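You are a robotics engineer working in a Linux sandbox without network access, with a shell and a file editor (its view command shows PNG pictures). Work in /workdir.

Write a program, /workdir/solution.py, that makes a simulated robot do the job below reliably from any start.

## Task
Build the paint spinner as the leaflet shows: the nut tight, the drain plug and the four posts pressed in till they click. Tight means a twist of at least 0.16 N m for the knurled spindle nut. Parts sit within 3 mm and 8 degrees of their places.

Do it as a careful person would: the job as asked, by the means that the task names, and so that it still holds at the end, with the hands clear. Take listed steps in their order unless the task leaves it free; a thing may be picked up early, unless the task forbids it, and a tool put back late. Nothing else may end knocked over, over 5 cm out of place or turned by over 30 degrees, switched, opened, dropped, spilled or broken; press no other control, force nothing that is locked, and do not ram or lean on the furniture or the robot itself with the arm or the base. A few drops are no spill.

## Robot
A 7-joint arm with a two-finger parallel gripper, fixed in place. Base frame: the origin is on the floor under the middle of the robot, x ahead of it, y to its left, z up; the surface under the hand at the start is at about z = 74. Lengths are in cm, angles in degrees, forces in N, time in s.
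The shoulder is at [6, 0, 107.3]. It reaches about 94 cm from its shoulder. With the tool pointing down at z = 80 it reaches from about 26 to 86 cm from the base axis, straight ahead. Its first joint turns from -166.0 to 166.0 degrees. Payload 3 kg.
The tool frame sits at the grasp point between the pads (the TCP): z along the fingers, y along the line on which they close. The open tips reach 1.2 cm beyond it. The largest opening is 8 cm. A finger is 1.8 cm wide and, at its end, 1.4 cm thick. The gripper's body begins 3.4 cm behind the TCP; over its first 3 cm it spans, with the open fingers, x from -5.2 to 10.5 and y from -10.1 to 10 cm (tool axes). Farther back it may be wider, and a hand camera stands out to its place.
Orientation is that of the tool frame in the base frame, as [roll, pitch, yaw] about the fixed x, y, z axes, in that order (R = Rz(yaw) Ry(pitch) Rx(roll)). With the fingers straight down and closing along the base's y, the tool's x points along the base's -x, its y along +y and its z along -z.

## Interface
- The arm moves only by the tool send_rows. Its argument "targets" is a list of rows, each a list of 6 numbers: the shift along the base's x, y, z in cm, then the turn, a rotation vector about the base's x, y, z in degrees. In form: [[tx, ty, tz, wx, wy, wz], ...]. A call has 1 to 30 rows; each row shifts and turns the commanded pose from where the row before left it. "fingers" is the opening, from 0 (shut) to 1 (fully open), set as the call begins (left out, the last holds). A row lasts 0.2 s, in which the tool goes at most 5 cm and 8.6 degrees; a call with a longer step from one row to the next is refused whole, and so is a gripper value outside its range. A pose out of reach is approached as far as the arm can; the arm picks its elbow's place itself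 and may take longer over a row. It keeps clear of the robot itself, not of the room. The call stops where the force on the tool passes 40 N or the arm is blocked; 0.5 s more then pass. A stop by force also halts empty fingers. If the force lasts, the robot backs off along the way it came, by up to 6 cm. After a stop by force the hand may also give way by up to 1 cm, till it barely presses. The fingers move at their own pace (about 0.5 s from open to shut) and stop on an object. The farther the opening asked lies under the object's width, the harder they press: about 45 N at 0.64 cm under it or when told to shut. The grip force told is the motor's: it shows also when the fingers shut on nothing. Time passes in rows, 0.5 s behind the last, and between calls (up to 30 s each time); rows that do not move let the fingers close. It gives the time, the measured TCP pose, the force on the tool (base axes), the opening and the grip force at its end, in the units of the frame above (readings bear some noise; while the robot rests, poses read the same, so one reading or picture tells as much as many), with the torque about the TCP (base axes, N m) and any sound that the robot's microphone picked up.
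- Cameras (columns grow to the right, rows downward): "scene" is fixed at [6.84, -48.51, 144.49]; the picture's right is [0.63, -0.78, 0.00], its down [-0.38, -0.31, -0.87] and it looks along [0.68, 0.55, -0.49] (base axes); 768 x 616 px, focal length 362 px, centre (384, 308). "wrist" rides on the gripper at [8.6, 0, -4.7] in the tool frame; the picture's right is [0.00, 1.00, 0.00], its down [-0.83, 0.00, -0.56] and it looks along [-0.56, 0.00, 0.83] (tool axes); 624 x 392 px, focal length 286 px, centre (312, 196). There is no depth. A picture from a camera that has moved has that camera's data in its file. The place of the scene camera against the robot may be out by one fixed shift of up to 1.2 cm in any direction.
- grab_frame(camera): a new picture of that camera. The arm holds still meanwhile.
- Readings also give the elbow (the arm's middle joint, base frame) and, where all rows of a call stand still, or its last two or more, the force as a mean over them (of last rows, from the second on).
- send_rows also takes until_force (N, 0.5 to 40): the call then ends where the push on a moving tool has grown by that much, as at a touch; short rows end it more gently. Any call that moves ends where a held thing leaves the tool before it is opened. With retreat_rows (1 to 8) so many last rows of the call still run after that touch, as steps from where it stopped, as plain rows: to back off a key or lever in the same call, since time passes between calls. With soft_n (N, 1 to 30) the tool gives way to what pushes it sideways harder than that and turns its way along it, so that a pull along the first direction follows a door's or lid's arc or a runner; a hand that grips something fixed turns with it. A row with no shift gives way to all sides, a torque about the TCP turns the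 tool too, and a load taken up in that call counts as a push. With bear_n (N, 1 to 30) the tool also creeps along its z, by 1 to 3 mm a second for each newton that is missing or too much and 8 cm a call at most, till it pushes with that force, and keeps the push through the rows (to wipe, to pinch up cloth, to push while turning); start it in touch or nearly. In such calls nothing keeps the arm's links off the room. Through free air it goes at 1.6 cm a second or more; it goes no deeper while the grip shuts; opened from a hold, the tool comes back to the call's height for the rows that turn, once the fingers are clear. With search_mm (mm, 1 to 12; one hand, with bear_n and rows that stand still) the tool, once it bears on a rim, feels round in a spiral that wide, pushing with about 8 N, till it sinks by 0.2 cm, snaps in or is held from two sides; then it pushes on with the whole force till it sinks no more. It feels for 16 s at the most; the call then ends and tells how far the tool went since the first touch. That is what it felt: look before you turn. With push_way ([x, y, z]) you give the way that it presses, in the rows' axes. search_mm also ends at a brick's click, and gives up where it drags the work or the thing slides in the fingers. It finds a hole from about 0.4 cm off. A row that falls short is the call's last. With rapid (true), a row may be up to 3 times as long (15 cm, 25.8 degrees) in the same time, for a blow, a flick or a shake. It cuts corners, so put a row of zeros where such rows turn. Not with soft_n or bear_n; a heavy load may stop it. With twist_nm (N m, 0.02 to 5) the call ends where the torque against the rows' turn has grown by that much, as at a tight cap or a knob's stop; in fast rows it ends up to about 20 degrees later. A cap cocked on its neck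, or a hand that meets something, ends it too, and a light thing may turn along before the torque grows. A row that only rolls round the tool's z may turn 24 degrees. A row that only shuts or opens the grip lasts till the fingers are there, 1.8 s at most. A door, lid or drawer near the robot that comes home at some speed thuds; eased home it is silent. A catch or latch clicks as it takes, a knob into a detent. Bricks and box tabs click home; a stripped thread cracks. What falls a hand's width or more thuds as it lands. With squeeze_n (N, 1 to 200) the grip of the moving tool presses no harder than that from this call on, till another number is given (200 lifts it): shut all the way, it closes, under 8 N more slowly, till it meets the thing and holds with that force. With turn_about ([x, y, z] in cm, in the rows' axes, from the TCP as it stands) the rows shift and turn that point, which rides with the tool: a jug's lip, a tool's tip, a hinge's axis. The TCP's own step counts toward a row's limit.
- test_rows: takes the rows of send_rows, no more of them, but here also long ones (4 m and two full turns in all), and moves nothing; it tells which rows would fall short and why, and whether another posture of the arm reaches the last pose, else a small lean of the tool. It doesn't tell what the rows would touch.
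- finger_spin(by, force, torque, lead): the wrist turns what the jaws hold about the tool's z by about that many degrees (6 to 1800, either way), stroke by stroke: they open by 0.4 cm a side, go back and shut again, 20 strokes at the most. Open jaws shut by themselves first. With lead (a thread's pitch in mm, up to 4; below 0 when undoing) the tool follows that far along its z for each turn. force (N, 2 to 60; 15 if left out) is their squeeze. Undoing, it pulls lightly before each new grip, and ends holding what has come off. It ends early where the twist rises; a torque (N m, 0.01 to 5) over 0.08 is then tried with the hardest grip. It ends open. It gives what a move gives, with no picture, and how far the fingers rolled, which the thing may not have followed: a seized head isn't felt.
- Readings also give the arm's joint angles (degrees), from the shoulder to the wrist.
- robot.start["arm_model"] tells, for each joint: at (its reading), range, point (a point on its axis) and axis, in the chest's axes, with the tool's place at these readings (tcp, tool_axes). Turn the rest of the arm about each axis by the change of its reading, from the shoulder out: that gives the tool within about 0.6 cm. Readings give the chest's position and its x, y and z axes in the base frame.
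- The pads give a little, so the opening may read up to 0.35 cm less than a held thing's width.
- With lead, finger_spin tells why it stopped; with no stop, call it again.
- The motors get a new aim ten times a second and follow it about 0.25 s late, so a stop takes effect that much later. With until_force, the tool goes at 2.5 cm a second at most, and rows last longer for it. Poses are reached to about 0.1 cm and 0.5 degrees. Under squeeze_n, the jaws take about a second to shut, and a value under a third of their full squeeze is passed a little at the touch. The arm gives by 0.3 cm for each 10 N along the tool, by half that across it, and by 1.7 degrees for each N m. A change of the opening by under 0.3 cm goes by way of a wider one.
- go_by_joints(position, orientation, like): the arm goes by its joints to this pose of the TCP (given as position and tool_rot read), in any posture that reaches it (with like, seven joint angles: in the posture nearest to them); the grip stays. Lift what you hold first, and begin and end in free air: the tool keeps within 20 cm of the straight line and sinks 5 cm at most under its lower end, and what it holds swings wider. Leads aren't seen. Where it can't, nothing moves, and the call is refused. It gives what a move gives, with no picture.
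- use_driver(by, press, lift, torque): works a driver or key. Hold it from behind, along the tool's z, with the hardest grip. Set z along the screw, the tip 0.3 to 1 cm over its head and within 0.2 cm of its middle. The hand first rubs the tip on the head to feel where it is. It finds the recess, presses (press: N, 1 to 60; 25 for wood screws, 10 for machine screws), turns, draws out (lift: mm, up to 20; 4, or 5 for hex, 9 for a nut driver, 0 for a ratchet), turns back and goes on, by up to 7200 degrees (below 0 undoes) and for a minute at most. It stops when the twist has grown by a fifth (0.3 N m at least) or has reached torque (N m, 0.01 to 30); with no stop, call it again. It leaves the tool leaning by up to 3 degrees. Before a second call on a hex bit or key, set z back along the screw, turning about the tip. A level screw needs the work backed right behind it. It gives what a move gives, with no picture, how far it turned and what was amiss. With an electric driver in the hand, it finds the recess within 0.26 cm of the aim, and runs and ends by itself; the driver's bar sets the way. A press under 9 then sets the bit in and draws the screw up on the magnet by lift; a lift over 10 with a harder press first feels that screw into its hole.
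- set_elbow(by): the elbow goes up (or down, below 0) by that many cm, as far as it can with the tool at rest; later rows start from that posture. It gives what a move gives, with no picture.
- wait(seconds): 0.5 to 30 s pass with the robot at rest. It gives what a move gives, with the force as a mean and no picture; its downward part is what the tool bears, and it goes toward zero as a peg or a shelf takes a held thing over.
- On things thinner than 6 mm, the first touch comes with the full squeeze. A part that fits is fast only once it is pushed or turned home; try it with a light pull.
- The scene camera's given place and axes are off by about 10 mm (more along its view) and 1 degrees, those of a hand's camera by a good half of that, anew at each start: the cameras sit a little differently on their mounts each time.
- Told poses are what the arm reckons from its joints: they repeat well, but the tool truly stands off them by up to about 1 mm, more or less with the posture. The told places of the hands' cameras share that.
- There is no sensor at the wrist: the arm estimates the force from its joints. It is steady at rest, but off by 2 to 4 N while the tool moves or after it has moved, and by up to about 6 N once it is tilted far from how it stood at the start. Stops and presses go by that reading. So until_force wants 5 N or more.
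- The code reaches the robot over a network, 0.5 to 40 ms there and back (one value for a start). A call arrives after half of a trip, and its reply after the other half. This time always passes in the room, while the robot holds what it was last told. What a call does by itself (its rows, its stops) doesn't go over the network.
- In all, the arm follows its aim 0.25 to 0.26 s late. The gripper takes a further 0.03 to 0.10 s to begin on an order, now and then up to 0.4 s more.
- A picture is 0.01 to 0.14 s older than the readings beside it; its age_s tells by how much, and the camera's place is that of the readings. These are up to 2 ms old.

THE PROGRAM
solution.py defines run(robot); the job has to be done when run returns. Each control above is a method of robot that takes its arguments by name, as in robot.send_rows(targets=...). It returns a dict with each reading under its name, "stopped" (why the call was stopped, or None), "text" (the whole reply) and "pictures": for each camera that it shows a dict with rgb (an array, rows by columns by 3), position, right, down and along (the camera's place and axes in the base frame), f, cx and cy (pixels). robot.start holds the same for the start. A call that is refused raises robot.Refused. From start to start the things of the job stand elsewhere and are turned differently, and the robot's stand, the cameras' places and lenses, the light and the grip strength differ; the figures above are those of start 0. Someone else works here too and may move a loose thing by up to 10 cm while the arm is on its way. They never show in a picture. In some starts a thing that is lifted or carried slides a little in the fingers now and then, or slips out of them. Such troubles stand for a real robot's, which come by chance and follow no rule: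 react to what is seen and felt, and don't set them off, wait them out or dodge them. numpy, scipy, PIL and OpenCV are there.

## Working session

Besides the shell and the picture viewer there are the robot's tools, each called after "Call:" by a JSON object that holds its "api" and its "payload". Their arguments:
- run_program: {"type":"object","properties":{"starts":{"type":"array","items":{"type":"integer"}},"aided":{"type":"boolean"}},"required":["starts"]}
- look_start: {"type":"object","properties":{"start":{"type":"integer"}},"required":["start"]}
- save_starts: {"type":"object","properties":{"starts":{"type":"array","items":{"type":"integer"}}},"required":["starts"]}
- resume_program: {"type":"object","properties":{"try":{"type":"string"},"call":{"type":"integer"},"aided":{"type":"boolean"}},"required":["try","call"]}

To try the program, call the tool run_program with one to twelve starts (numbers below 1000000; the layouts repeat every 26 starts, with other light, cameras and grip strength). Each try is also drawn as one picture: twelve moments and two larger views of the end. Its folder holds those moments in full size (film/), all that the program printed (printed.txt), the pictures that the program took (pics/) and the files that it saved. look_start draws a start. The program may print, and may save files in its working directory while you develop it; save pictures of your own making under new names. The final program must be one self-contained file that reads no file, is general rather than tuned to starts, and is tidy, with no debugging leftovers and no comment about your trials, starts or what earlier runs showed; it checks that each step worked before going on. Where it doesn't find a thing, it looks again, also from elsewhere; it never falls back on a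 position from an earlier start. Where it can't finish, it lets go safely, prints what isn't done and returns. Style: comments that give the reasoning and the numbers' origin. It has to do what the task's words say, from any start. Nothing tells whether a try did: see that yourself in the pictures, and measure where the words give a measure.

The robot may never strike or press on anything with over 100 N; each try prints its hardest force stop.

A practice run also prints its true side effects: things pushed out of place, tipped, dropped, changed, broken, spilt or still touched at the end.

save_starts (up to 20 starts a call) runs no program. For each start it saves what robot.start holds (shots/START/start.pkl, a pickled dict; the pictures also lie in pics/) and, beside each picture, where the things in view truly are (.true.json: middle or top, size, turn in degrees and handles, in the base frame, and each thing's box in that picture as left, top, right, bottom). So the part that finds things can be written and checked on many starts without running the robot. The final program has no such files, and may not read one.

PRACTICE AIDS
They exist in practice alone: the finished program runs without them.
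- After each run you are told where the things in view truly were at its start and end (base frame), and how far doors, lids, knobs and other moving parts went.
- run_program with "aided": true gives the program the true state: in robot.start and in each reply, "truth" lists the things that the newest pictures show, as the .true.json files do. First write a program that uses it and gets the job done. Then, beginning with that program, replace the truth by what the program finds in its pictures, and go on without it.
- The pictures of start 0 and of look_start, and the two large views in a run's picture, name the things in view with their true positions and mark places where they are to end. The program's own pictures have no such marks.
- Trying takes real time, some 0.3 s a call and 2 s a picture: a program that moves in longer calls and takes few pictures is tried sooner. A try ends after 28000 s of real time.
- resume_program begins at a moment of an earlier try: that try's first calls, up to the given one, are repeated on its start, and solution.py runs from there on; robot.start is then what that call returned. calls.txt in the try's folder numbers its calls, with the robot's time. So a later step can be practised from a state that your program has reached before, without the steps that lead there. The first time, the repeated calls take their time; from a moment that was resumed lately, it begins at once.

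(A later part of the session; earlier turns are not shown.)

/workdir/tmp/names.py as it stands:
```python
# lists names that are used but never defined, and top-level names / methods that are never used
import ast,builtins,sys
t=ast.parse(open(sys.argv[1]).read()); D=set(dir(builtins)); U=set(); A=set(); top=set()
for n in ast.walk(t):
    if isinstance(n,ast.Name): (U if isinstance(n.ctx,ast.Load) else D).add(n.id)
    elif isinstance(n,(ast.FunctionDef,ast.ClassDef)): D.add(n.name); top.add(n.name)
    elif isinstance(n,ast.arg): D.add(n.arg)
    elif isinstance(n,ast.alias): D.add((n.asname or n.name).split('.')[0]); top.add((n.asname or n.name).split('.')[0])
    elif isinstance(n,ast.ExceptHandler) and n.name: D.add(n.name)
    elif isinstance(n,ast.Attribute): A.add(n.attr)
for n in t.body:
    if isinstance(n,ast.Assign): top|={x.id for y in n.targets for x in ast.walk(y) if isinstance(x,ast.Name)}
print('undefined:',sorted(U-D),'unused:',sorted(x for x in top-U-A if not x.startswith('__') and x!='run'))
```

```bash
cd /workdir && cat src/i_job.py
```

```text
# ---------------------------------------------------------------- handling parts

RAKE_STROKE = 14  # more than the 10 cm by which someone may have moved a part


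class Hands(Bench):
    """Picks parts up and puts them down."""

    def confirm(self, part):
        """A last look from just above the part: someone may have moved it or its neighbours."""
        known, view, seen, screens = len(self.loose), self.look(), copy.copy(part), self.others(part)
        # A part that was doubted, and then found again at the same place, is taken on trust.
        if colour_support(part, [view], screens)[1] > 0.6 and length(part.centre - self.doubted) > 0.2:
            fit([seen], [view], STANDING, (5, 3, 2), screens)
            if length(seen.centre - part.centre) > 0.3 or support(seen, [view], screens) < FOUND:
                self.doubted = part.centre
                self.lose(part)
        if len(self.loose) < known:
            raise Setback(f"the {self.missing[-1].kind} has moved")

    def come_down(self, tool, opening):
        """Lowers the open fingers to the pose; the last stretch slowly, as the table may be near."""
        arm = self.arm
        arm.open(opening)
        self.check_move(arm.approach(tool.shifted(Z * 0.6), 0.5))
        arm.feel(tool, 0.12)
        self.check_move(arm.near(tool, 0.4, 2.5))

    def pick(self, part, how):
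        """Takes the part as planned, and lifts it if the fingers' opening shows that they have it."""
        arm = self.arm
        self.travel(how.tool.shifted(Z * 7))
        self.confirm(part)
        self.come_down(how.tool, how.opening)
        if is_flat_washer(part):
            # It is thinner than the arm is exact: feel for what it lies on, and stay just off that.
            untouched = arm.feel(how.tool.shifted(-Z * 0.7), 0.04, 5)
            arm.settle(how.tool.at_height(arm.pose.p[2] + 0.05 + 0.5 * untouched), (0.1, 0.1, 0.035))
        else:
            arm.settle(how.tool)
        arm.shut()
        if abs(how.grip.R[2, 1]) > 0.25 and abs(arm.opening / part.shape.height - 1) < 0.25:
            self.hold_by_faces(part)
        elif max(how.width - 0.5, 0.1) < arm.opening < how.width + 0.4:
            self.held, self.grip, self.held_width = part, how.grip, arm.opening
        else:
            arm.open(how.opening)
            self.lose(part)
            raise Setback(f"the fingers missed the {part.kind}")
        self.check_move(arm.feel(arm.aim.shifted(Z * 2), 0.3, 15))

    def release(self):
        self.arm.open(self.held_width + PLAY)
        self.held = None

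    def descend(self):
        """Brings the held part to just over a free spot. Returns the tool's pose that would set it down."""
        arm, part = self.arm, self.held
        for again in range(4):
            spot = self.free_spot(part)
            target = best_target(self.grip, self.held_width, resting(part.kind, spot, self.grip), self.obstacles())[1]
            if target:
                tool = target @ self.grip
                self.travel(tool.shifted(Z * 6))
                if arm.approach(tool.shifted(Z), 0.4) or arm.near(tool, 1.5, 2.5):
                    return tool
                if again:
                    # Touching early here too, the part must hang lower than it did. A loose grip lets it yield.
                    arm.follow([arm.aim, tool], 0.15, fingers=0.0, squeeze_n=5, until_force=12)
                    return arm.aim
            self.shunned.append(spot)
        raise Setback(f"there is no place to set the {part.kind} down")

    def set_down(self):
        """Puts the held part on the table."""
        arm, part, tool = self.arm, self.held, self.descend()
        if not arm.feel(tool.shifted(-Z * 0.05), 0.08):
            arm.follow([arm.aim.shifted(Z * 0.12)])  # or the fingertips might scrape as they open
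        self.check_hold()
        if part.is_on_edge and "arm" in part.kind:
            self.lay_flat()
        elif part.is_on_edge:
            # Rubbed along the table in a loose grip, its rim comes to stand flat.
            rub = [arm.aim.shifted(-Z * 0.6 - part.pose.axis * LEVEL * way) for way in (0, 1.5)]
            arm.follow([arm.aim, *rub, rub[1].shifted(Z * 0.15)], 0.15, fingers=0.0, squeeze_n=5)
        self.release()
        arm.follow([arm.aim.shifted(-3 * arm.aim.axis)], 1)  # out from under whatever leans on a finger
        self.inspect(part)

    def lay_flat(self):
        """Lowers an arm that stands on its far end, and lets it swivel between the pads meanwhile."""
        arm, part = self.arm, self.held
        side = X * np.sign(self.grip.p[0])
        pads, end = self.grip.into(side * ARM_HOLE + Z * HOLDS[part.kind].point), part.pose.out(-side * ARM_END)
        fall, rise = turn_of(swing(part.pose.axis, Z)), turn_of(swing(arm.aim.axis, -Z))
        way = [Pose(end + turn(fall * share) @ (arm.aim.out(pads) - end) + Z * 0.5 * share,
                    turn(rise * share) @ arm.aim.R) @ Pose(-pads) for share in np.linspace(0, 1, 28)]
        arm.follow(way, fingers=0.0, squeeze_n=5)
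        part.put(end + turn(fall) @ (part.centre - end), turn(fall) @ part.pose.R)

    def put_aside(self, part):
        """Gives, for a grip, the targets on a free spot of the table."""
        return functools.partial(resting, part.kind, self.free_spot(part))

    def strokes(self, part):
        """Yields a cost, a tool pose and a way for each stroke that would slide the part somewhere.

        The shut fingers push it from behind, or draw it along under their tips, pressed 0.25 cm (8 N).
        """
        skin = part.pose.out(part.shape.skin)
        ways = np.vstack([ring(3.5, 12), ring(6, 36), ring(13, 36)]) @ turn(-Z * part.pose.yaw)
        low, top = np.percentile(skin[:, 2], (0, 100))
        clearances = np.minimum(self.clearance(part, skin + 0.8 * ways[:, None]), 2.5).mean(1)
        for way, clearance in zip(ways, clearances):
            swept, frame = skin + np.linspace(0, way, 14)[:, None], upright(part.centre * LEVEL, heading(way))
            if any(other.shape.gap(other.pose.into(swept)).min() < -0.3 for other in self.others(part)):
                continue
            back, front = np.percentile(frame.into(skin)[:, 0], (0, 100))
            touches = [(abs(y) + z - low, (back - 2.2, y, z))
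                       for y in (0, 0.9, -0.9) for z in (low + 0.3, top - 0.5) if top - low > 0.7]
            touches += [(0.5, (x, 0, top - 0.25)) for x in (0, 0.6 * front) if part.is_level]
            for (cost, tip), yaw, lean in itertools.product(touches, range(0, 360, 90), range(-45, 16, 15)):
                if tip[1] and lean and yaw % 180:
                    continue  # both set and leaning aside, the fingers would pass a small part by
                tool = frame @ Pose(tip, hand_turn(yaw, lean)) @ Pose([-0.9 * np.sign(lean), 0, -TIP])
                yield cost + abs(lean) / 60 + length(way) / 10 - 3 * clearance, tool, way

    def nudge(self, part):
        """Slides the part off what it leans on, or out of a corner. Tells whether there was room to."""
        obstacles, targets_for, best = self.obstacles(part), self.put_aside(part), (np.inf, None, None)

        @functools.cache
        def is_dead_end(*way):
            return not plan(Thing(part.kind, part.pose.shifted(0.8 * np.array(way))), targets_for, obstacles).tool

        for cost, tool, way in sorted(self.strokes(part), key=first):
            effort = 0
            for shift in np.linspace(0, way, 9):
                if cost + effort < best[0]:
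                    effort = max(effort, obstacles.cost(tool.shifted(shift), 0, 0))
            if cost + effort < best[0]:
                effort += 5 * is_dead_end(*way)
            best = min(best, (cost + effort, tool, way), key=first)
        _, tool, way = best
        if tool:
            self.shunned.append(part.centre + way)  # so that a second stroke would take another way
            self.travel(tool.shifted(Z * 6))
            self.come_down(tool, 0)
            self.arm.follow([tool, tool.shifted(way)], 0.3, until_force=20)
            self.find_again(part)
        return bool(tool)

    def rake_strokes(self, part):
        """Yields a cost and a pose for each way in which an arm can slant down to the table behind the part."""
        for aside, slant in itertools.product((0, 15, -15, 30, -30), (35, 25, 18)):
            frame = upright(np.where(Z > 0, TABLE, part.centre), bearing_of(part.centre) + aside)
            room = self.clearance(part, frame.out(-np.outer(range(3, RAKE_STROKE), X))).min(initial=4)
            x, _, z = frame.into(part.pose.out(part.shape.skin)).T
            end = Pose(X * (max(x + z / np.tan(np.radians(slant))) + 0.7), turn(Y * slant))
            for pose in alike("red arm", frame @ end @ Pose(-X * ARM_END)):
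                yield 8 - room - slant / 10 + abs(aside) / 20, pose

    def rake(self, part):
        """Draws a part from beyond reach with the end of a loose arm. Tells whether there was a way to."""
        strokes = list(self.rake_strokes(part))
        # The hand has to lean so far that the pads cover only a third as much of the arm as usual.
        plans = [(plan(bar, lambda _: strokes, self.obstacles(bar), cover=1 / 3), bar)
                 for bar in without(self.loose, part) if "arm" in bar.kind]
        how, bar = min(plans, key=lambda option: option[0].cost, default=(NO_PLAN, None))
        if how.tool:
            target = best_target(how.grip, how.width, strokes, self.obstacles(bar))[1]
            tool, way = target @ how.grip, RAKE_STROKE * unit((target.p - part.centre) * LEVEL)
            self.pick(bar, how)
            self.travel(tool.shifted(Z * 6))
            self.check_move(self.arm.approach(tool, 0.3))
            self.arm.feel(tool.shifted(way), 0.3, 12)
            part.pose = part.pose.shifted(way)
            self.set_down()
            self.find_again(part)
        return bool(how.tool)

    def hindrance(self, part, neighbours):
        """The neighbour that is most in the way, if the part could be taken but for its neighbours."""
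        how = plan(part, self.put_aside(part), self.obstacles(part, *neighbours))

        def room(other):
            obstacle = Obstacles([other], self.arm.lens)
            return -np.inf if obstacle.covers(part) else obstacle.room(how.tool, how.opening, how.width)

        return how.tool and min(neighbours, key=room, default=None)

    def shift(self, part, waiting=()):
        """Moves a part to where it is easy to take, or else whatever loose part is in its way."""
        # A leaning washer is apt to twist out of the fingers.
        if part.kind == "washer" and not part.is_level and self.nudge(part):
            return
        how = plan(part, self.put_aside(part), self.obstacles(part))
        if how.tool:
            self.pick(part, how)
            self.set_down()
            return
        gaps = {other: Obstacles([other], self.arm.lens).gap(part.shape, part.pose)
                for other in without(self.loose, part, *waiting) if len(waiting) < 2}
        neighbours = [other for other in sorted(gaps, key=gaps.get) if gaps[other] < 8]
        neighbour = self.hindrance(part, neighbours)
        if not neighbour:
            if self.nudge(part) or range_of(part.centre) > EASY_RANGE and self.rake(part):
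                return
            if not neighbours or gaps[neighbours[0]] > 4:
                raise Setback(f"the fingers can't get at the {part.kind}")
        self.shift(neighbour or neighbours[0], (*waiting, part))

    def fetch(self, part, targets):
        """Takes the part in a grip that will bring it to one of the targets, and returns that one."""
        def targets_for(grip):
            # Only a part held squarely, by a hand that leans under 70 degrees, is placed exactly enough.
            return [(0, pose) for pose in targets if abs(grip.R[2, 1]) < 0.05 and pose.R[2] @ grip.axis < -0.35]

        for _ in range(4):
            how = plan(part, targets_for, self.obstacles(part))
            if how.tool:
                target = best_target(how.grip, how.width, targets_for(how.grip), self.obstacles(part))[1]
                self.pick(part, how)
                return target
            self.shunned.append(part.centre)
            self.shift(part)
        raise Setback(f"no grip brings the {part.kind} to its place")

    def see_in_hand(self):
        """Corrects the grip by how far the held part has slid or swung between the pads."""
        view, part, tool = self.look(), self.held, self.arm.pose
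        self.check_hold()
        seen, unmoved = copy.copy(part), copy.copy(part)
        if part.kind == "bowl":
            # Held by its rim, it always swings by a few degrees, which moves its middle by half a cm.
            fit([seen], [view], (0.3, 0.05, 0.3, 2, 5, 4), (20, 12, 8, 5, 3, 2), pivot=tool)
            moved = edge_support(seen, [view], []) > FOUND
        else:
            slide(seen, [view], square(1.3, 0.05) @ tool.R[:, [0, 2, 1]].T, self.built)
            fit([seen], [view], (0.3, 0.1, 0.3, 1, 10, 1), (6, 4, 3, 2), self.built, pivot=tool)
            fit([unmoved], [view], (0.1, 0.1, 0.1, 1, 3, 1), (4, 3, 2), self.built, pivot=tool)
            # One picture tells the place to 0.3 cm, so only a clear slide counts.
            moved = (length((seen.centre - part.centre) * LEVEL) > 0.4 and
                     support(seen, [view], self.built) > max(FOUND, support(unmoved, [view], self.built) + 0.2))
        if moved:
            self.grip = part.pose.shifted((seen.pose.p - part.pose.p) * LEVEL).inverse() @ tool


# ---------------------------------------------------------------- building

class Seat(collections.namedtuple("Seat", "height ledge")):
    """A part's underside over the table: at its place, and on the last ledge that it can catch on."""

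    @property
    def leeway(self):
        """How high a seated part may look: halfway to the ledge, as pictures tell heights to 0.35 cm."""
        return np.clip((self.ledge - self.height) / 2, 0.45, 1)


SPINDLE_TOP, SHOULDER_TOP, HUB_TOP, COLLAR_TOP = SHAPES["foot"].height, 13.4, 13.13, 6.0
SEATS = {
    "bowl": Seat(2.0, COLLAR_TOP),
    "sleeve": Seat(6.2, SHOULDER_TOP),
    "bearing": Seat(7.7, SHOULDER_TOP),
    "shield": Seat(8.7, SHOULDER_TOP),
    "hub": Seat(10.0, SHOULDER_TOP),
    "red arm": Seat(11.6, HUB_TOP - 0.5),  # caught aslant, it hangs that much lower
    "yellow arm": Seat(12.4, HUB_TOP),
    "washer": Seat(13.2, SPINDLE_TOP - 0.6),  # held so lightly that it tips that far on the top
    "nut": Seat(14.3, SPINDLE_TOP),  # where the thread begins
}
SEATED = (0.3, 0.3, 0.2, 0, 0, 10)  # the spread for fitting a part on the spindle
# These need more support: a grey ring's empty seat is grey and round too, and an arm may hang aslant.
PLAINLY_SEEN = {"bearing": 0.66, "washer": 0.66, "red arm": 0.58, "yellow arm": 0.66}
NUT_HOME = 13.5   # the tight nut's underside, on the washer
PITCH = 1.25      # mm, an M8 thread's
TIGHT = 0.16      # N m, as the task says
< truncated lines 278-390 >
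...) & (abs(angles - angles[scores.argmax()]) < 10)].mean()
        for thing in rotor:
            thing.pose = turned(thing, angle)
        fit(rotor[1:3], views, (0.1, 0.1, 0, 0, 0, 10), (8, 5, 3, 2), self.others())  # each has its own play

    def follow_spinner(self, views):
        """Lays what is built on the pictures anew, as the foot may have been nudged."""
        stack = [copy.copy(thing) for thing in self.built if thing.kind not in (*PEGS, "bowl")]
        fit(stack, views, (0.3, 0.3, 0, 0, 0, 3), (8, 5, 3, 2), stack + self.fitted("bowl"), pivot=self.foot.pose)
        nudge = stack[0].pose.p - self.foot.pose.p
        if length(nudge) > 0.17:  # two pictures tell it to about 0.1 cm
            self.shift_spinner(nudge)
        if self.fitted("hub"):
            self.follow_rotor(views)

    def sits(self, part):
        """Looks whether the part sits at its seat, and counts it as built if so."""
        kind, seat = part.kind, self.seat(part.kind)
        self.place(part, seat)
        views, screens = self.views_of(part.centre, 17 + part.shape.ball, TWO_SIDES), self.others(part)
        if kind not in PEGS:
            slide(part, views, np.outer(np.arange(-0.2, SPINDLE_TOP - SEATS[kind].height + 0.2, 0.05), Z), screens)
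        fit([part], views, SEATED, (5, 3, 2), screens)
        # A post hardly shows against its arm, but the click has told that it is home.
        clicked = kind in PEGS and self.arm.clicked
        if not clicked and support(part, views, screens) < PLAINLY_SEEN.get(kind, GLIMPSED):
            self.lose(part)
            return False
        seated = clicked if kind in PEGS else part.pose.p[2] < seat.p[2] + SEATS[kind].leeway
        if kind != "bowl":
            part.pose = Pose(seat.p if seated else [*seat.p[:2], part.pose.p[2]], part.pose.R)
        if seated:
            self.loose.remove(part)
            self.built.append(part)
            self.arm.clicked = False
            self.follow_spinner(views)
        return seated

    def from_spindle(self, part):
        return length((part.centre - self.foot.pose.p) * LEVEL)

    def locate(self, part):
        """Measures a loose part anew, or looks for it."""
        if part in self.missing and self.vain_searches > 1 and self.stands():  # it may have rolled under the bowl
            self.move_foot(max(self.stands(), key=lambda spot: length(spot - self.foot.pose.p)))
        self.inspect(part)

    def mount(self, part, again):
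        """Brings the part to its seat. After a setback it may lie anywhere, or be there already."""
        if again and part.kind == "plug" and not self.arm.clicked:
            self.find_drain()
        if again and length((part.centre - self.seat(part.kind).p) * LEVEL) < 3 and self.sits(part):
            return
        if again or part in self.missing or part.pose.tilt > 3:
            self.locate(part)
        over_floor = part.lowest - TABLE - SEATS["bowl"].height
        if self.fitted("red arm") and self.from_spindle(part) < BOWL_WALL and 0 < over_floor < 2:
            self.stranded = part
            return
        if again and self.from_spindle(part) < 24 and over_floor < 0:
            if not plan(part, self.put_aside(part), self.obstacles(part)).tool:
                self.bring_out(part)
        self.put_in(part)
        if not self.sits(part):
            raise Setback(f"the {part.kind} does not sit at its place")

    def move_foot(self, spot, within=1.0):
        """Drags the foot, with all that is on it, to the spot by the end of its spindle."""
        arm, foot, lag = self.arm, self.foot, 0.4  # it slides at 5 to 12 N, under which the arm gives
        for _ in range(4):
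            way = spot - foot.pose.p
            if length(way) < within:
                return
            tool = Pose(foot.pose.p + Z * (SPINDLE_TOP - 0.1), hand_turn(bearing_of(spot)))
            self.travel(tool.shifted(Z * 4))
            self.come_down(tool, 4.5)
            self.nut_is_tight = False  # if it is on, it is what the fingers hold
            arm.shut()
            arm.follow([tool.shifted(way + lag * unit(way)), tool.shifted(way)], 0.25, until_force=25)
            arm.open(4.5)
            self.shift_spinner((arm.pose.p - tool.p) * LEVEL)
            self.measure_spinner()
            lag = np.clip(lag + 0.7 * (spot - foot.pose.p) @ unit(way), 0, 0.8)
        if length(spot - foot.pose.p) > 1:
            raise Setback("the foot has not come along")

    def stands(self):
        """The spots near its home to which the spinner can be dragged."""
        surroundings, foot = self.obstacles(*self.built), self.foot
        return [spot for spot in self.home + np.vstack([ring(4, 6), ring(8, 10)]) if range_of(spot) < 76 and all(
            surroundings.gap(thing.shape, thing.pose.shifted((spot - foot.pose.p) * share)) > 0.3
            for thing in self.built[:2] for share in (0.5, 1))]

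    def bring_out(self, part):
        """Shifts a part. If the spinner keeps the hand from it, the spinner steps aside first."""
        targets_for = self.put_aside(part)

        def cost(spot):
            moved = [Thing(thing.kind, thing.pose.shifted(spot - self.foot.pose.p)) for thing in self.built]
            return plan(part, targets_for, Obstacles(self.fixtures + moved, self.arm.lens)).cost

        if cost(self.foot.pose.p) == np.inf:
            # Where no spot will do, the farthest still makes room for a nudge.
            spots = sorted(self.stands(), key=lambda spot: -length(spot - part.centre))
            self.move_foot(min(spots, key=cost, default=self.home))
        self.shift(part)

    def rake(self, part):
        """With both arms on the spinner there is no rake, and the part is stranded."""
        if self.fitted("yellow arm"):
            self.stranded = part
            raise Setback(f"the {part.kind} is beyond reach")
        return super().rake(part)

    def retrieve(self):
        """Takes the topmost part off the spinner, or at last the stranded one to a free spot.

        The arms have to come off first: they bar the hand from the bowl, and serve as rakes.
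        """
        aboard = [part for part in self.loose + self.missing if self.from_spindle(part) < BOWL_WALL]
        part = max([self.stranded, *aboard], key=lambda part: part.lowest)
        if self.fitted("red arm") and part.lowest < TABLE + SEATS["hub"].height:
            part = self.built[-1]
            if part.kind == "nut":
                self.loosen()
            self.measure_spinner()
            self.loose.append(self.built.pop())
        else:
            self.locate(part)
        self.shift(part)
        if part is self.stranded and self.from_spindle(part) > BOWL_WALL:
            self.stranded = None

    def make_room(self, again):
        """Moves those parts away that the growing spinner would cover or put out of reach."""
        home = self.home
        for part in list(self.missing):
            if part in self.missing:
                self.seek(part)
        bowl, red, yellow = (Thing(kind, upright(home + Z * SEATS[kind].height, self.back + yaw))
                             for kind, yaw in (("bowl", 0), ("red arm", 90), ("yellow arm", 0)))
        posts = [Thing("red post", socket) for socket in sockets(red) + sockets(yellow)]
        now, soon, last = (Obstacles([*self.fixtures, Thing("foot", Pose(home)), *more], self.arm.lens)
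                           for more in ([], [bowl], [bowl, red, yellow, *posts]))

        def is_crowded(part):
            then = last if ORDER.index(part.kind) > ORDER.index("red arm") else soon
            harder = plan(part, self.put_aside(part), then).cost - 2
            return harder > 0 and harder >= plan(part, self.put_aside(part), now).cost

        for part in sorted(self.loose, key=lambda part: range_of(part.centre)):
            for _ in range(3):
                if part.kind == "bowl" or part not in self.loose or not is_crowded(part):
                    break
                if again:
                    self.inspect(part)
                self.bring_out(part)

    def find_drain(self):
        """Looks for the drain all round the bowl's floor."""
        bowl = self.fitted("bowl")[0]
        views = self.views_of(bowl.centre, 24, ((-70, -25), (0, -25), (70, -25)))
        self.drain = Thing("drain", Pose([*bowl.pose.p[:2], TABLE + SEATS["bowl"].height]))
        slide(self.drain, views, np.vstack([ring(DRAIN_HOLE + off, 500) for off in (-0.12, 0, 0.12)]), [])
        fit([self.drain], views, STANDING, (4, 3, 2), self.others())
        if support(self.drain, views, [self.foot]) < GLIMPSED:
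            raise Setback("the bowl's drain is not to be seen")

    def turn_bowl(self):
        """Turns the bowl on its collar till the drain is in front, where the leaflet has it."""
        arm, middle = self.arm, self.seat("bowl").p
        for _ in range(4):
            self.find_drain()
            amiss = wrap(self.back + 180 - heading(self.drain.pose.p - middle))
            if abs(amiss) < 5:
                self.bowl_is_turned = True
                return
            strokes = int(abs(amiss) / 120) + 1
            angles = bearing_of(middle) + 180 + np.linspace(-0.5, 0.5, 25) * amiss / strokes
            way = [Pose(middle + toward(a) * BOWL_WALL + Z * HOLDS["bowl"].point, hand_turn(a - 90)) for a in angles]
            for _ in range(strokes):
                self.travel(way[0].shifted(Z * 5))
                self.come_down(way[0], 2)
                arm.shut()
                arm.follow(way[1:], until_force=15)
                arm.open(2)
        raise Setback("the bowl does not turn")

    def twist(self):
        """Turns the nut a little. Returns the twist that it bore: what the wrist loses on letting go.

        That reading is noisy, so it counts no higher than the wrist's springing back bears out.
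        """
        arm = self.arm
        arm.shut()
        arm.follow([Pose(arm.aim.p, turn(-Z * angle) @ arm.aim.R) for angle in (2, 4, 6)])
        torque, yaw = arm.reply["torque"][2], arm.pose.yaw
        arm.open(arm.opening + PLAY)
        return min(torque - arm.reply["torque"][2], wrap(yaw - arm.pose.yaw) / WRIST_GIVE)

    def spin_nut(self, angle, torque):
        """Turns the nut. The hand drifts off the axis meanwhile, so two turns at a time are enough."""
        # At this height the pads cover the nut over its whole run, and keep off the washer.
        tool = Pose(self.foot.pose.p + Z * (NUT_HOME + 1.65), hand_turn(bearing_of(self.foot.pose.p) + 45))
        if length(tool.p - self.arm.pose.p) > 1:
            self.travel(tool.shifted(Z * 4))
        self.come_down(tool, 2 * SHAPES["nut"].radius + 1.5 * PLAY)
        self.arm.settle(tool)
        self.arm.spin(angle, torque, float(np.copysign(PITCH, angle)))
        return tool

    def loosen(self):
        """Runs the nut up till it sits loose on the thread's end."""
        arm, nut, self.nut_is_tight = self.arm, self.fitted("nut")[0], False
        for _ in range(6):
            tool = self.spin_nut(-720, 5 * TIGHT)
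            if arm.opening < 2 * nut.shape.radius + 0.2:  # the fingers keep hold of what has come off
                arm.feel(arm.aim.at_height(tool.p[2]), 0.1)
                arm.open(arm.opening + PLAY)
                nut.pose = self.seat("nut")
                return
        raise Setback("the nut does not come off")

    def tighten(self):
        """Runs the nut down, and measures both its twist and its height."""
        arm, nut, home = self.arm, self.fitted("nut")[0], self.foot.pose.p + Z * NUT_HOME
        for turns in range(2, 13, 2):
            self.spin_nut(720, 1.5 * TIGHT)
            # The pads slide before the thread could strip, and often before the full twist is on.
            if (arm.stopped or turns > 6) and max(self.twist() for _ in range(5)) > 1.25 * TIGHT:
                break
        else:
            raise Setback("the nut does not get tight")
        nut.pose = Pose(home)
        views, seen = self.views_of(nut.centre, 20, TWO_SIDES), copy.copy(nut)
        self.follow_spinner(views)
        slide(seen, views, np.outer(np.arange(-0.2, 1.2, 0.05), Z), self.others(nut))
        if seen.pose.p[2] > home[2] + 0.4:
            raise Setback("the nut is tight without being down on the washer")
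        self.nut_is_tight = True

    def insist(self, step, *arguments):
        """Takes a step, and after a setback frees the hand and takes it again. Tells whether it worked."""
        for again in range(ATTEMPTS):
            try:
                if self.held:
                    self.set_down()
                step(*arguments, again)
                return True
            except (Setback, self.arm.robot.Refused) as setback:
                print(f"Setback: {setback}.")
            except (ValueError, IndexError, cv2.error) as error:  # a picture with nothing in it to measure
                print(f"Setback: the pictures make no sense ({error}).")
        return False

    def advance(self, again):
        """Takes the first of the leaflet's steps that is still to do."""
        if again:
            self.measure_spinner()
        if self.stranded:
            self.retrieve()
        elif self.fitted("bowl") and not self.bowl_is_turned:
            self.turn_bowl()
        elif self.fitted("nut") and not self.nut_is_tight:
            self.tighten()
        else:
            parts = [part for part in self.missing + self.loose if part.kind == ORDER[len(self.built) - 1]]
            self.mount(min(parts, key=self.from_spindle), again)

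    def build(self):
        """Goes through the leaflet till the end, or till a step can't be taken."""
        if not self.insist(self.survey):
            return
        self.home, stuck = self.foot.pose.p, False
        self.insist(self.make_room)
        for _ in range(3 * len(ORDER)):
            if length(self.foot.pose.p - self.home) > 1:
                self.insist(lambda _: self.move_foot(self.home, 0.3))
            if stuck or not self.undone():
                return
            stuck = not self.insist(self.advance)

    def step_back(self, _):
        bearing = bearing_of(self.arm.aim.p)
        self.travel(Pose(around(bearing, 45, TABLE + 28), hand_turn(bearing)))

    def withdraw(self):
        """Takes the hand away. A part that no free spot would take is lowered on what is under it."""
        if not self.insist(self.step_back) and self.held:
            self.arm.approach(self.arm.aim.shifted(Z * (TABLE - self.held.lowest)), 0.3)
            self.release()
            self.insist(self.step_back)

    def undone(self):
        parts = [f"{kind} not in place" for kind in ORDER[len(self.built[1:]):]]
        return parts + ["nut not tight"] * (not self.nut_is_tight)


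def run(robot):
    builder = Builder(robot)
    builder.build()
    builder.withdraw()
    undone = builder.undone()
    print(f"Not done: {', '.join(undone)}." if undone else "The paint spinner is built.")
```

```bash
cd /workdir && sed -n 276,395p src/i_job.py
```

```text
PITCH = 1.25      # mm, an M8 thread's
TIGHT = 0.16      # N m, as the task says
ORDER = ("bowl", "plug", "sleeve", "bearing", "shield", "hub", "red arm", "yellow arm", "washer", "nut",
         "red post", "red post", "yellow post", "yellow post")
# Where to try when a part catches: a sunflower's spiral, as dense as the nut's play of 0.1 cm needs.
ASIDES = [toward(137.5 * k) * 0.09 * np.sqrt(k + 1) for k in range(1, 28)]
ATTEMPTS = 8


class Builder(Hands):
    """Takes the leaflet's steps, and sees that each has worked."""

    def __init__(self, robot):
        super().__init__(robot)
        self.home = self.drain = self.stranded = None
        self.bowl_is_turned = self.nut_is_tight = False

    def seat(self, kind):
        """Where the next part of this kind belongs. As in the leaflet, the yellow arm points back."""
        if kind == "plug":
            return Pose(self.drain.pose.p + Z * (BOWL_FLOOR - PEGS[kind]))
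        if kind in PEGS:
            free = [socket.p for socket in sockets(self.fitted(kind.replace("post", "arm"))[0])
                    if all(length(socket.p - post.pose.p) > ARM_HOLE for post in self.fitted(kind))]
            # The hole that is farther back comes first, so that the hand needn't reach over a post.
            return Pose(max(free, key=lambda hole: hole @ toward(self.back + 45)))
        yaw = self.back
        if kind == "red arm":
            yaw += 90 + wrap(self.fitted("hub")[0].pose.yaw - self.back, 90)
        elif kind == "yellow arm":
            yaw = self.fitted("red arm")[0].pose.yaw + 90
        return upright(self.foot.pose.p + Z * SEATS[kind].height, yaw)

    def lower(self, tool, slack):
        """Lowers the held part to the tool pose, or to within the slack of it, feeling for the way on."""
        arm, goal = self.arm, tool
        for aside in ASIDES:
            arrived = arm.feel(goal, 0.2)
            self.check_hold()
            height = arm.pose.p[2] - goal.p[2]
            if arrived or height < slack:
                return
            goal = tool.shifted(aside * (2 if self.held.kind == "bowl" else 1))
            lifted = goal.shifted(Z * (height + 0.3))
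            if arm.feel(lifted, 0.2):
                arm.settle(lifted, 0.1)
        raise Setback(f"the {self.held.kind} does not go down")

    def click_in(self):
        """Presses the held pin home. It clicks at about 9 N; much more would only bend the arms."""
        for force in (14, 20):
            self.arm.press(force, 4)
            if self.arm.clicked:
                return
        raise Setback(f"the {self.held.kind} does not click")

    def put_in(self, part):
        """Fetches the part, brings it down on its seat and lets it go."""
        arm, kind, seat = self.arm, part.kind, self.seat(part.kind)
        mouth = seat.p[2] + PEGS[kind] if kind in PEGS else TABLE + SPINDLE_TOP
        # The spindle's end stops the palm, so a ring can only be started on it and slides the rest.
        started = seat.p[2] if kind in PEGS or kind == "bowl" else max(mouth - 2.2, seat.p[2] + 0.7)
        target = self.fetch(part, alike(kind, seat.at_height(started)))
        underside = target.p[2] - Thing(kind, target).lowest  # not 0 for a part that goes on upside down

        def tool_at(z):
            return target.at_height(z + underside) @ self.grip

        self.travel(tool_at(mouth + 2))
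        if kind not in ("plug", "washer"):  # too little of those shows between the fingers
            self.see_in_hand()
        if arm.approach(tool_at(mouth + 0.6), 0.3):
            arm.settle(tool_at(mouth + 0.6))
        self.check_hold()
        if kind in PEGS:
            self.click_in()
        else:
            obstacles = self.obstacles()
            depth = next((z for z in np.arange(seat.p[2], started, 0.1)
                          if obstacles.room(tool_at(z), self.held_width + PLAY, self.held_width) > 0.25), started)
            self.lower(tool_at(depth), TABLE + SEATS[kind].ledge - 0.3 - depth)
        self.release()

    def shift_spinner(self, way):
        for thing in filter(None, [*self.built, self.drain]):
            thing.pose = thing.pose.shifted(way)

    def measure_spinner(self):
        """Finds the spinner anew after a drag or a setback, which may have shifted it."""
        if not self.fitted("bowl"):
            self.measure_foot(self.foot)
            return
        views, bowl = self.views_of(self.foot.pose.p + Z * 12, 22, THREE_SIDES), self.fitted("bowl")[0]
        seen = copy.copy(bowl)
        slide(seen, views, square(10, 0.13), self.others(bowl))
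        if length(seen.centre - bowl.centre) > 0.5:  # more than the play on its collar and the rim's width
            self.shift_spinner(seen.centre - bowl.centre)
        self.follow_spinner(views)

    def follow_rotor(self, views):
        """The hub spins freely with all that is on it, so it is fitted from every angle."""
        rotor, axle = self.built[ORDER.index("hub") + 1:], self.foot.pose.p
        top = rotor[:3][-1]

        def turned(thing, angle):
            return upright(axle, angle) @ Pose(-axle) @ thing.pose

        def fit_from(angle):
            seen = Thing(top.kind, turned(top, angle))
            fit([seen], views, SEATED, (5, 3, 2), [self.foot])
            return support(seen, views, [self.foot]) - abs(angle) / 2000, wrap(seen.pose.yaw - top.pose.yaw)

        scores, angles = np.transpose([fit_from(angle) for angle in range(-90, 90, 5)])
        # On the hub's small square, equally good fits scatter by 3 degrees: all the play that an arm has.
        angle = angles[(scores > scores.max() - 0.03) & (abs(angles - angles[scores.argmax()]) < 10)].mean()
        for thing in rotor:
            thing.pose = turned(thing, angle)
        fit(rotor[1:3], views, (0.1, 0.1, 0, 0, 0, 10), (8, 5, 3, 2), self.others())  # each has its own play

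    def follow_spinner(self, views):
```

```bash
cd /workdir && cat tmp/res.py; cat tmp/mk.sh; grep -n "" runs/062_start201/calls.txt | sed -n 612,628p
```

```text
# python tmp/res.py <run> <n> '<code using self>' : solution.py that restores the state of picture n, then runs the code
import sys,pickle,base64,zlib,os,numpy as np
d='/workdir/runs/'+sys.argv[1]; r=[r for r in pickle.load(open(d+'/rec.pkl','rb')) if r['n']<=int(sys.argv[2])][-1]
r['table']=pickle.load(open(d+'/table.pkl','rb')); r.pop('truth')
os.system('sh /workdir/tmp/mk.sh')
open('/workdir/solution.py','a').write('''
import base64,zlib
def _build(self):
    r=pickle.loads(zlib.decompress(base64.b64decode(%r)))
    self.arm.lens.set(r['lens']); self.arm.lens.table_tint=r['tint']; self.table=r['table']; self.back=r['back']
    for k in ('fixtures','built','loose','missing'): setattr(self,k,[Thing(a,Pose(p,R)) for a,p,R in r[k]])
    self.foot=self.built[0]
    def P(kind): return next(p for p in self.missing+self.loose if p.kind==kind)
    self.home=self.foot.pose.p; self.bowl_is_turned=len(self.built)>2; self.nut_is_tight=len(self.built)>10
    def go(n,again=1):
        for k in range(n):
            if length(self.foot.pose.p - self.home) > 1: self.insist(lambda _: self.move_foot(self.home))
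            if not self.undone() or not self.insist(lambda a: self.advance(a+(again and not k))): return
    def drop(kind,r,az,h=17,lean=0):
        part=P(kind); self.pick(part,plan(part,self.put_aside(part),self.obstacles(part)))
        p=self.home+toward(self.back+az)*r+Z*h
        self.travel(Pose(p,turn(Y*lean)@self.arm.aim.R)); self.arm.open(8); self.held=None; self.lose(part); _log('!!! DROPPED',kind,p)
    exec(%r,dict(globals(),self=self,P=P,go=go,drop=drop))
Builder.build=_build
'''%(base64.b64encode(zlib.compress(pickle.dumps(r))),sys.argv[3]))
cd /workdir; cat src/*.py > tmp/clean.py; python tmp/names.py tmp/clean.py; cat src/*.py tmp/debug.py > solution.py; python -c "import solution"; rm -rf __pycache__; date
612:612 979.1 s send_rows
613:613 980.2 s go_by_joints
614:614 981.0 s send_rows
615:615 981.9 s send_rows
616:616 981.9 s grab_frame
617:617 983.8 s send_rows
618:618 984.5 s send_rows
619:619 985.9 s send_rows
620:620 987.0 s send_rows
621:621 988.2 s send_rows
622:622 988.2 s grab_frame
623:623 990.8 s send_rows
624:624 991.9 s go_by_joints
625:625 991.9 s grab_frame
626:626 994.6 s send_rows
627:627 994.6 s grab_frame
628:628 997.6 s send_rows
```

```bash
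cd /workdir && cp -r src tmp/src_063 && python tmp/res.py 062_start201 622 'go(2)' && grep -n "" runs/062_start201/out.txt | tail -40 | cut -c1-200
```

```text
undefined: [] unused: []
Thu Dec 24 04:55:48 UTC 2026
338:1313   inspected yellow arm true [76.2, 7.8, 74.4] err [-0.1  -0.01 -0.01] tilt 1/0 yaw 0
339:1321 mount yellow arm 7
340:1330   inspected yellow arm true [76.2, 7.8, 74.4] err [-0.1  -0.05  0.02] tilt 1/0 yaw -0
341:1330   pick yellow arm cost 0.4 lean 1/0 play 1.8 at [76.1   7.77 75.4 ]
342:1334     confirm support 0.94 yellow arm true [76.2, 7.8, 74.4] err [-0.12 -0.03  0.02] tilt 1/0 yaw -0
343:1347   see_in_hand support 0.45 yellow arm true [72.2, -25.6, 91.3] err [ 0.59 -0.56 -0.56] tilt 1/1 yaw -0
344:1347   see_in_hand support 0.61 yellow arm true [72.2, -25.6, 91.3] err [-0.09 -0.07 -0.01] tilt 1/1 yaw -0
345:1349   grip: held yellow arm true [72.2, -25.6, 89.9] err [-0.09  0.02 -0.01] tilt 0/1 yaw 0
346:1350   ~ send_rows [72.12, -25.58, 89.46] F [-2.7, 1.7, -0.6] w 2.74   stopped in row 11: the force on the tool changed by as much as was asked; the commanded pose now lies on the row's line, as f
347:1352   ~ send_rows [72.0, -25.48, 89.46] F [-3.3, 1.2, -1.8] w 2.74   stopped in row 6: the force on the tool changed by as much as was asked; the commanded pose now lies on the row's line, as far
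348:1354   ~ send_rows [72.08, -25.68, 89.47] F [-3.7, 0.9, -1.2] w 2.74   stopped in row 5: the force on the tool changed by as much as was asked; the commanded pose now lies on the row's line, as fa
349:1356   ~ send_rows [72.27, -25.41, 89.48] F [-3.3, 0.8, -2.2] w 2.74   stopped in row 5: the force on the tool changed by as much as was asked; the commanded pose now lies on the row's line, as fa
350:1358   ~ send_rows [71.84, -25.57, 89.46] F [-1.5, 0.5, -0.2] w 2.74   stopped in row 5: the force on the tool changed by as much as was asked; the commanded pose now lies on the row's line, as fa
351:1360   ~ send_rows [72.21, -25.61, 89.46] F [-2.7, 1.3, -0.9] w 2.7   stopped in row 5: the force on the tool changed by as much as was asked; the commanded pose now lies on the row's line, as far
352:1362   ~ send_rows [72.05, -25.34, 89.47] F [-3.1, 1.7, -1.0] w 2.7   stopped in row 6: the force on the tool changed by as much as was asked; the commanded pose now lies on the row's line, as far
353:1364   ~ send_rows [71.95, -25.79, 89.46] F [-2.3, -0.5, -1.7] w 2.7   stopped in row 5: the force on the tool changed by as much as was asked; the commanded pose now lies on the row's line, as fa
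354:1366   ~ send_rows [72.36, -25.47, 89.46] F [-1.9, 2.7, -1.6] w 2.7   stopped in row 6: the force on the tool changed by as much as was asked; the commanded pose now lies on the row's line, as far
355:1368   ~ send_rows [71.85, -25.4, 89.48] F [-2.0, 1.6, -0.8] w 2.7   stopped in row 5: the force on the tool changed by as much as was asked; the commanded pose now lies on the row's line, as far 
356:1371   ~ send_rows [72.24, -25.79, 89.46] F [-1.6, 1.9, -2.5] w 2.7   stopped in row 5: the force on the tool changed by as much as was asked; the commanded pose now lies on the row's line, as far
357:1373   ~ send_rows [72.2, -25.24, 89.48] F [-2.1, -0.1, -1.1] w 2.7   stopped in row 5: the force on the tool changed by as much as was asked; the commanded pose now lies on the row's line, as far
358:1376   ~ send_rows [71.79, -25.67, 89.47] F [-1.8, 0.3, -0.4] w 2.7   stopped in row 6: the force on the tool changed by as much as was asked; the commanded pose now lies on the row's line, as far
359:1378   ~ send_rows [72.39, -25.66, 89.48] F [-2.4, 0.5, 0.6] w 2.7   stopped in row 5: the force on the tool changed by as much as was asked; the commanded pose now lies on the row's line, as far 
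360:1380   ~ send_rows [71.94, -25.24, 89.48] F [-2.8, 1.0, -2.2] w 2.7   stopped in row 5: the force on the tool changed by as much as was asked; the commanded pose now lies on the row's line, as far
361:1382   ~ send_rows [71.97, -25.84, 89.46] F [-2.8, 0.6, -0.8] w 2.7   stopped in row 5: the force on the tool changed by as much as was asked; the commanded pose now lies on the row's line, as far
362:1385   ~ send_rows [72.42, -25.32, 89.48] F [-1.2, -0.7, -3.5] w 2.7   stopped in row 5: the force on the tool changed by as much as was asked; the commanded pose now lies on the row's line, as fa
363:1387   ~ send_rows [71.65, -25.49, 89.47] F [-1.8, 1.7, -1.2] w 2.7   stopped in row 5: the force on the tool changed by as much as was asked; the commanded pose now lies on the row's line, as far
364:1389   ~ send_rows [72.36, -25.89, 89.47] F [-4.0, 0.7, -1.6] w 2.7   stopped in row 5: the force on the tool changed by as much as was asked; the commanded pose now lies on the row's line, as far
365:1391   ~ send_rows [72.06, -25.08, 89.48] F [-2.1, 0.8, -1.4] w 2.7   stopped in row 5: the force on the tool changed by as much as was asked; the commanded pose now lies on the row's line, as far
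366:1393   ~ send_rows [71.86, -25.84, 89.47] F [-2.2, 0.5, -1.7] w 2.7   stopped in row 5: the force on the tool changed by as much as was asked; the commanded pose now lies on the row's line, as far
367:1395   ~ send_rows [72.49, -25.57, 89.48] F [-0.9, 0.2, -3.4] w 2.7   stopped in row 5: the force on the tool changed by as much as was asked; the commanded pose now lies on the row's line, as far
368:1397   ~ send_rows [71.77, -25.24, 89.48] F [-3.3, 0.2, -3.0] w 2.7   stopped in row 5: the force on the tool changed by as much as was asked; the commanded pose now lies on the row's line, as far
369:1399   ~ send_rows [72.12, -26.02, 89.47] F [-3.8, 0.1, -0.9] w 2.7   stopped in row 5: the force on the tool changed by as much as was asked; the commanded pose now lies on the row's line, as far
370:1401   ~ send_rows [72.26, -25.19, 89.51] F [-1.9, 2.1, -1.3] w 2.7   stopped in row 5: the force on the tool changed by as much as was asked; the commanded pose now lies on the row's line, as far
371:1403   ~ send_rows [71.72, -25.66, 89.45] F [-3.0, -0.6, -1.6] w 2.7   stopped in row 5: the force on the tool changed by as much as was asked; the commanded pose now lies on the row's line, as fa
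372:1405   ~ send_rows [72.55, -25.78, 89.48] F [-3.6, 1.8, -3.5] w 2.7   stopped in row 5: the force on the tool changed by as much as was asked; the commanded pose now lies on the row's line, as far
373:1407 !!! Setback: the yellow arm does not go down. 
374:1407 set_down
375:1424   inspected yellow arm true [76.3, 7.7, 74.4] err [-0.11 -0.01  0.03] tilt 1/0 yaw -0
376:1426 !!! Not done: yellow arm not in place, washer not in place, nut not in place, red post not in place, red post not in place, yellow post not in place, yellow post not in place, nut not tight. 
377:1426 END clock 2214.0 cpu 151 pictures 209
```

Call:
{"api": "resume_program", "payload": {"try": "062_start201", "call": 622, "aided": true}}

```text
start 201: the program ran to its end; ended at 1245 s after 141 calls; force stops 0; side effects: none; picture: runs/063_start201/film.png
truly, at the start (base frame, cm): splash bowl middle [87.4, 5.5, 76.5], turned 88.0 degrees; spacer sleeve middle [79.3, -41.1, 74.7], turned -109.0 degrees; ball bearing middle [39.9, -33.4, 74.5], turned 44.0 degrees; paint shield middle [23.9, -48.7, 74.6], turned 105.0 degrees; spinner hub middle [49.1, -64.8, 75.6], turned -159.0 degrees; wide washer middle [48.0, -52.5, 74.1], turned -128.0 degrees; red spinner arm middle [49.9, -34.5, 75.4], turned -49.0 degrees; yellow spinner arm middle [58.6, -53.1, 75.4], turned -33.0 degrees; drain plug middle [55.9, -27.3, 75.3], turned 73.0 degrees; red canvas post middle [47.6, -21.4, 76.0], turned -78.0 degrees; red canvas post middle [35.0, -58.2, 76.0], turned -44.0 degrees; yellow canvas post middle [40.0, -46.3, 75.6], turned 9.0 degrees; yellow canvas post middle [45.2, -48.5, 75.6], turned -93.0 degrees; knurled spindle nut middle [46.9, -58.6, 74.7], turned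 -119.0 degrees; cast spinner foot middle [72.1, -25.5, 81.4], turned -135.0 degrees
truly, at the end (base frame, cm): splash bowl middle [72.0, -25.5, 78.5], turned -135.0 degrees; spacer sleeve middle [72.2, -25.6, 80.9], turned 81.0 degrees; paint shield middle [72.2, -25.5, 83.3], turned 85.0 degrees; spinner hub middle [72.1, -25.5, 85.6], turned 137.0 degrees; wide washer middle [48.0, -52.5, 74.1], turned -128.0 degrees; red spinner arm middle [72.1, -25.5, 86.0], turned -135.0 degrees; yellow spinner arm middle [72.1, -25.5, 86.8], turned -43.0 degrees; drain plug middle [65.4, -18.8, 77.3], turned -177.0 degrees; red canvas post middle [47.6, -21.4, 76.0], turned -78.0 degrees; yellow canvas post middle [40.0, -46.3, 75.6], turned 9.0 degrees; yellow canvas post middle [45.2, -48.5, 75.6], turned -93.0 degrees; knurled spindle nut middle [46.9, -58.6, 74.7], turned -119.0 degrees; cast spinner foot middle [72.2, -25.5, 81.4], turned -125.0 degrees
```

```bash
cd /workdir && grep -v "~ send_rows" runs/063_start201/out.txt | cut -c1-190 | head -60
```

```text
   8 fit_from support 0.60 hub true [72.1, -25.5, 85.6] err [-0.07 -0.05  0.01] tilt 0/0 yaw 0
   8 fit_from support 0.60 hub true [72.1, -25.5, 85.6] err [-0.07 -0.05  0.03] tilt 0/0 yaw 0
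   8 fit_from support 0.59 hub true [72.1, -25.5, 85.6] err [-0.07 -0.04  0.04] tilt 0/0 yaw 1
   8 fit_from support 0.52 hub true [72.1, -25.5, 85.6] err [-0.05 -0.07 -0.05] tilt 0/0 yaw 16
   8 fit_from support 0.53 hub true [72.1, -25.5, 85.6] err [-0.04 -0.09 -0.09] tilt 0/0 yaw 21
   8 fit_from support 0.53 hub true [72.1, -25.5, 85.6] err [-0.04 -0.09 -0.07] tilt 0/0 yaw 21
   8 fit_from support 0.52 hub true [72.1, -25.5, 85.6] err [-0.05 -0.07 -0.04] tilt 0/0 yaw 24
   8 fit_from support 0.49 hub true [72.1, -25.5, 85.6] err [-0.05 -0.07 -0.04] tilt 0/0 yaw 29
   8 fit_from support 0.47 hub true [72.1, -25.5, 85.6] err [-0.04 -0.08 -0.06] tilt 0/0 yaw -45
   8 fit_from support 0.50 hub true [72.1, -25.5, 85.6] err [-0.04 -0.07 -0.05] tilt 0/0 yaw -38
   8 fit_from support 0.50 hub true [72.1, -25.5, 85.6] err [-0.05 -0.07 -0.05] tilt 0/0 yaw -37
   8 fit_from support 0.49 hub true [72.1, -25.5, 85.6] err [-0.04 -0.07 -0.06] tilt 0/0 yaw -37
   8 fit_from support 0.49 hub true [72.1, -25.5, 85.6] err [-0.05 -0.08 -0.03] tilt 0/0 yaw -29
   8 fit_from support 0.56 hub true [72.1, -25.5, 85.6] err [-0.04 -0.06 -0.02] tilt 0/0 yaw -6
   8 fit_from support 0.55 hub true [72.1, -25.5, 85.6] err [-0.04 -0.07 -0.03] tilt 0/0 yaw -5
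   8 fit_from support 0.57 hub true [72.1, -25.5, 85.6] err [-0.04 -0.07 -0.03] tilt 0/0 yaw -3
   8 fit_from support 0.60 hub true [72.1, -25.5, 85.6] err [-0.06 -0.06  0.  ] tilt 0/0 yaw 0
   8 fit_from support 0.60 hub true [72.1, -25.5, 85.6] err [-0.07 -0.05  0.02] tilt 0/0 yaw 0
   8 fit_from support 0.60 hub true [72.1, -25.5, 85.6] err [-0.07 -0.05  0.02] tilt 0/0 yaw 0
   8 fit_from support 0.60 hub true [72.1, -25.5, 85.6] err [-0.07 -0.05  0.02] tilt 0/0 yaw 0
   8 fit_from support 0.60 hub true [72.1, -25.5, 85.6] err [-0.07 -0.04  0.03] tilt 0/0 yaw 1
   8 fit_from support 0.52 hub true [72.1, -25.5, 85.6] err [-0.04 -0.07 -0.07] tilt 0/0 yaw 16
   8 fit_from support 0.54 hub true [72.1, -25.5, 85.6] err [-0.04 -0.09 -0.08] tilt 0/0 yaw 21
   8 fit_from support 0.53 hub true [72.1, -25.5, 85.6] err [-0.04 -0.09 -0.07] tilt 0/0 yaw 21
   8 fit_from support 0.51 hub true [72.1, -25.5, 85.6] err [-0.05 -0.07 -0.04] tilt 0/0 yaw 24
   8 fit_from support 0.50 hub true [72.1, -25.5, 85.6] err [-0.05 -0.08 -0.06] tilt 0/0 yaw 29
   8 fit_from support 0.47 hub true [72.1, -25.5, 85.6] err [-0.04 -0.08 -0.06] tilt 0/0 yaw -45
   8 fit_from support 0.50 hub true [72.1, -25.5, 85.6] err [-0.04 -0.07 -0.06] tilt 0/0 yaw -39
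   8 fit_from support 0.50 hub true [72.1, -25.5, 85.6] err [-0.04 -0.07 -0.06] tilt 0/0 yaw -37
   8 fit_from support 0.50 hub true [72.1, -25.5, 85.6] err [-0.04 -0.08 -0.06] tilt 0/0 yaw -37
   8 fit_from support 0.48 hub true [72.1, -25.5, 85.6] err [-0.05 -0.08 -0.03] tilt 0/0 yaw -28
   8 fit_from support 0.56 hub true [72.1, -25.5, 85.6] err [-0.04 -0.06 -0.02] tilt 0/0 yaw -6
   8 fit_from support 0.56 hub true [72.1, -25.5, 85.6] err [-0.04 -0.07 -0.04] tilt 0/0 yaw -5
   8 fit_from support 0.57 hub true [72.1, -25.5, 85.6] err [-0.04 -0.07 -0.04] tilt 0/0 yaw -4
   8 fit_from support 0.60 hub true [72.1, -25.5, 85.6] err [-0.07 -0.05  0.01] tilt 0/0 yaw 0
   8 fit_from support 0.60 hub true [72.1, -25.5, 85.6] err [-0.06 -0.06 -0.  ] tilt 0/0 yaw 0
   8 mount red arm 1
  14     sits support 0.44 red arm true [72.3, -25.7, 87.0] err [-0.34  0.18 -0.09] tilt 0/29 yaw -4
  14   !!! SITS NOT red arm true [72.3, -25.7, 87.0] err [-0.34  0.18 -0.09] tilt 0/29 yaw -4 | foot [ 72.09 -25.54]
  14   seek red arm
  51     inspected red arm true [72.3, -25.7, 87.0] err [-0.06  0.02 -0.38] tilt 12/29 yaw -0
  51   shift red arm
  51     pick red arm cost 2.0 lean 0/12 play 1.8 at [ 72.88 -24.91  87.25]
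  55       confirm support 0.59 red arm true [72.3, -25.7, 87.0] err [ 0.01  0.01 -0.38] tilt 12/29 yaw -0
  62     set_down
  78       inspected red arm true [76.3, 8.0, 74.4] err [-0.05 -0.03 -0.02] tilt 0/0 yaw 0
  78   pick red arm cost 0.3 lean 0/0 play 1.8 at [76.25  7.97 75.36]
  82     confirm support 0.91 red arm true [76.3, 8.0, 74.4] err [-0.06 -0.05 -0.02] tilt 0/0 yaw 0
  96   grip: held red arm true [72.1, -25.5, 89.9] err [-0.04 -0.06  0.08] tilt 0/0 yaw 0
 105     sits support 0.85 red arm true [72.1, -25.5, 86.0] err [-0.02 -0.1  -0.09] tilt 0/0 yaw 0
 105     fit_from support 0.05 red arm true [72.1, -25.5, 86.0] err [ 0.05 -0.12  0.39] tilt 0/0 yaw 1
 105     fit_from support 0.06 red arm true [72.1, -25.5, 86.0] err [ 0.08 -0.09  0.41] tilt 0/0 yaw 5
 105     fit_from support 0.05 red arm true [72.1, -25.5, 86.0] err [ 0.08 -0.1   0.21] tilt 0/0 yaw 10
 105     fit_from support 0.04 red arm true [72.1, -25.5, 86.0] err [ 0.12 -0.08  0.02] tilt 0/0 yaw 15
 105     fit_from support 0.04 red arm true [72.1, -25.5, 86.0] err [ 0.05 -0.07  0.01] tilt 0/0 yaw 21
 105     fit_from support 0.05 red arm true [72.1, -25.5, 86.0] err [ 0.   -0.03  0.01] tilt 0/0 yaw 24
 105     fit_from support 0.04 red arm true [72.1, -25.5, 86.0] err [-0.05  0.    0.11] tilt 0/0 yaw 30
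 105     fit_from support 0.05 red arm true [72.1, -25.5, 86.0] err [ 0.03 -0.03  0.09] tilt 0/0 yaw 34
 105     fit_from support 0.06 red arm true [72.1, -25.5, 86.0] err [-0.04  0.01  0.15] tilt 0/0 yaw 40
 105     fit_from support 0.06 red arm true [72.1, -25.5, 86.0] err [ 0.05 -0.05  0.06] tilt 0/0 yaw 44
```

```bash
cd /workdir && grep -n "support" tmp/debug.py | head; cat tmp/sb.sh
```

```text
56:_support=support
57:def support(thing,views,screens):
58:    s=_support(thing,views,screens); name=sys._getframe(1).f_code.co_name
59:    if name not in('judge','<lambda>','<genexpr>','<listcomp>'): _log(name,'support %.2f'%s,_vs(thing))
cd /workdir; for d in runs/$1*; do echo "== ${d#runs/} $(tail -1 $d/out.txt)"; grep -E '!!!|passed its limit|REFUSED|Traceback' $d/out.txt | grep -v 'is built' | sed 's/ \+/ /g' | cut -c1-110 | head -${2:-8}; done
```

```bash
cd /workdir && sed -i "59s/'judge',/'judge','fit_from',/" tmp/debug.py && sh tmp/mk.sh
```

```text
undefined: [] unused: []
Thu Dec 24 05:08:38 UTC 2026
```

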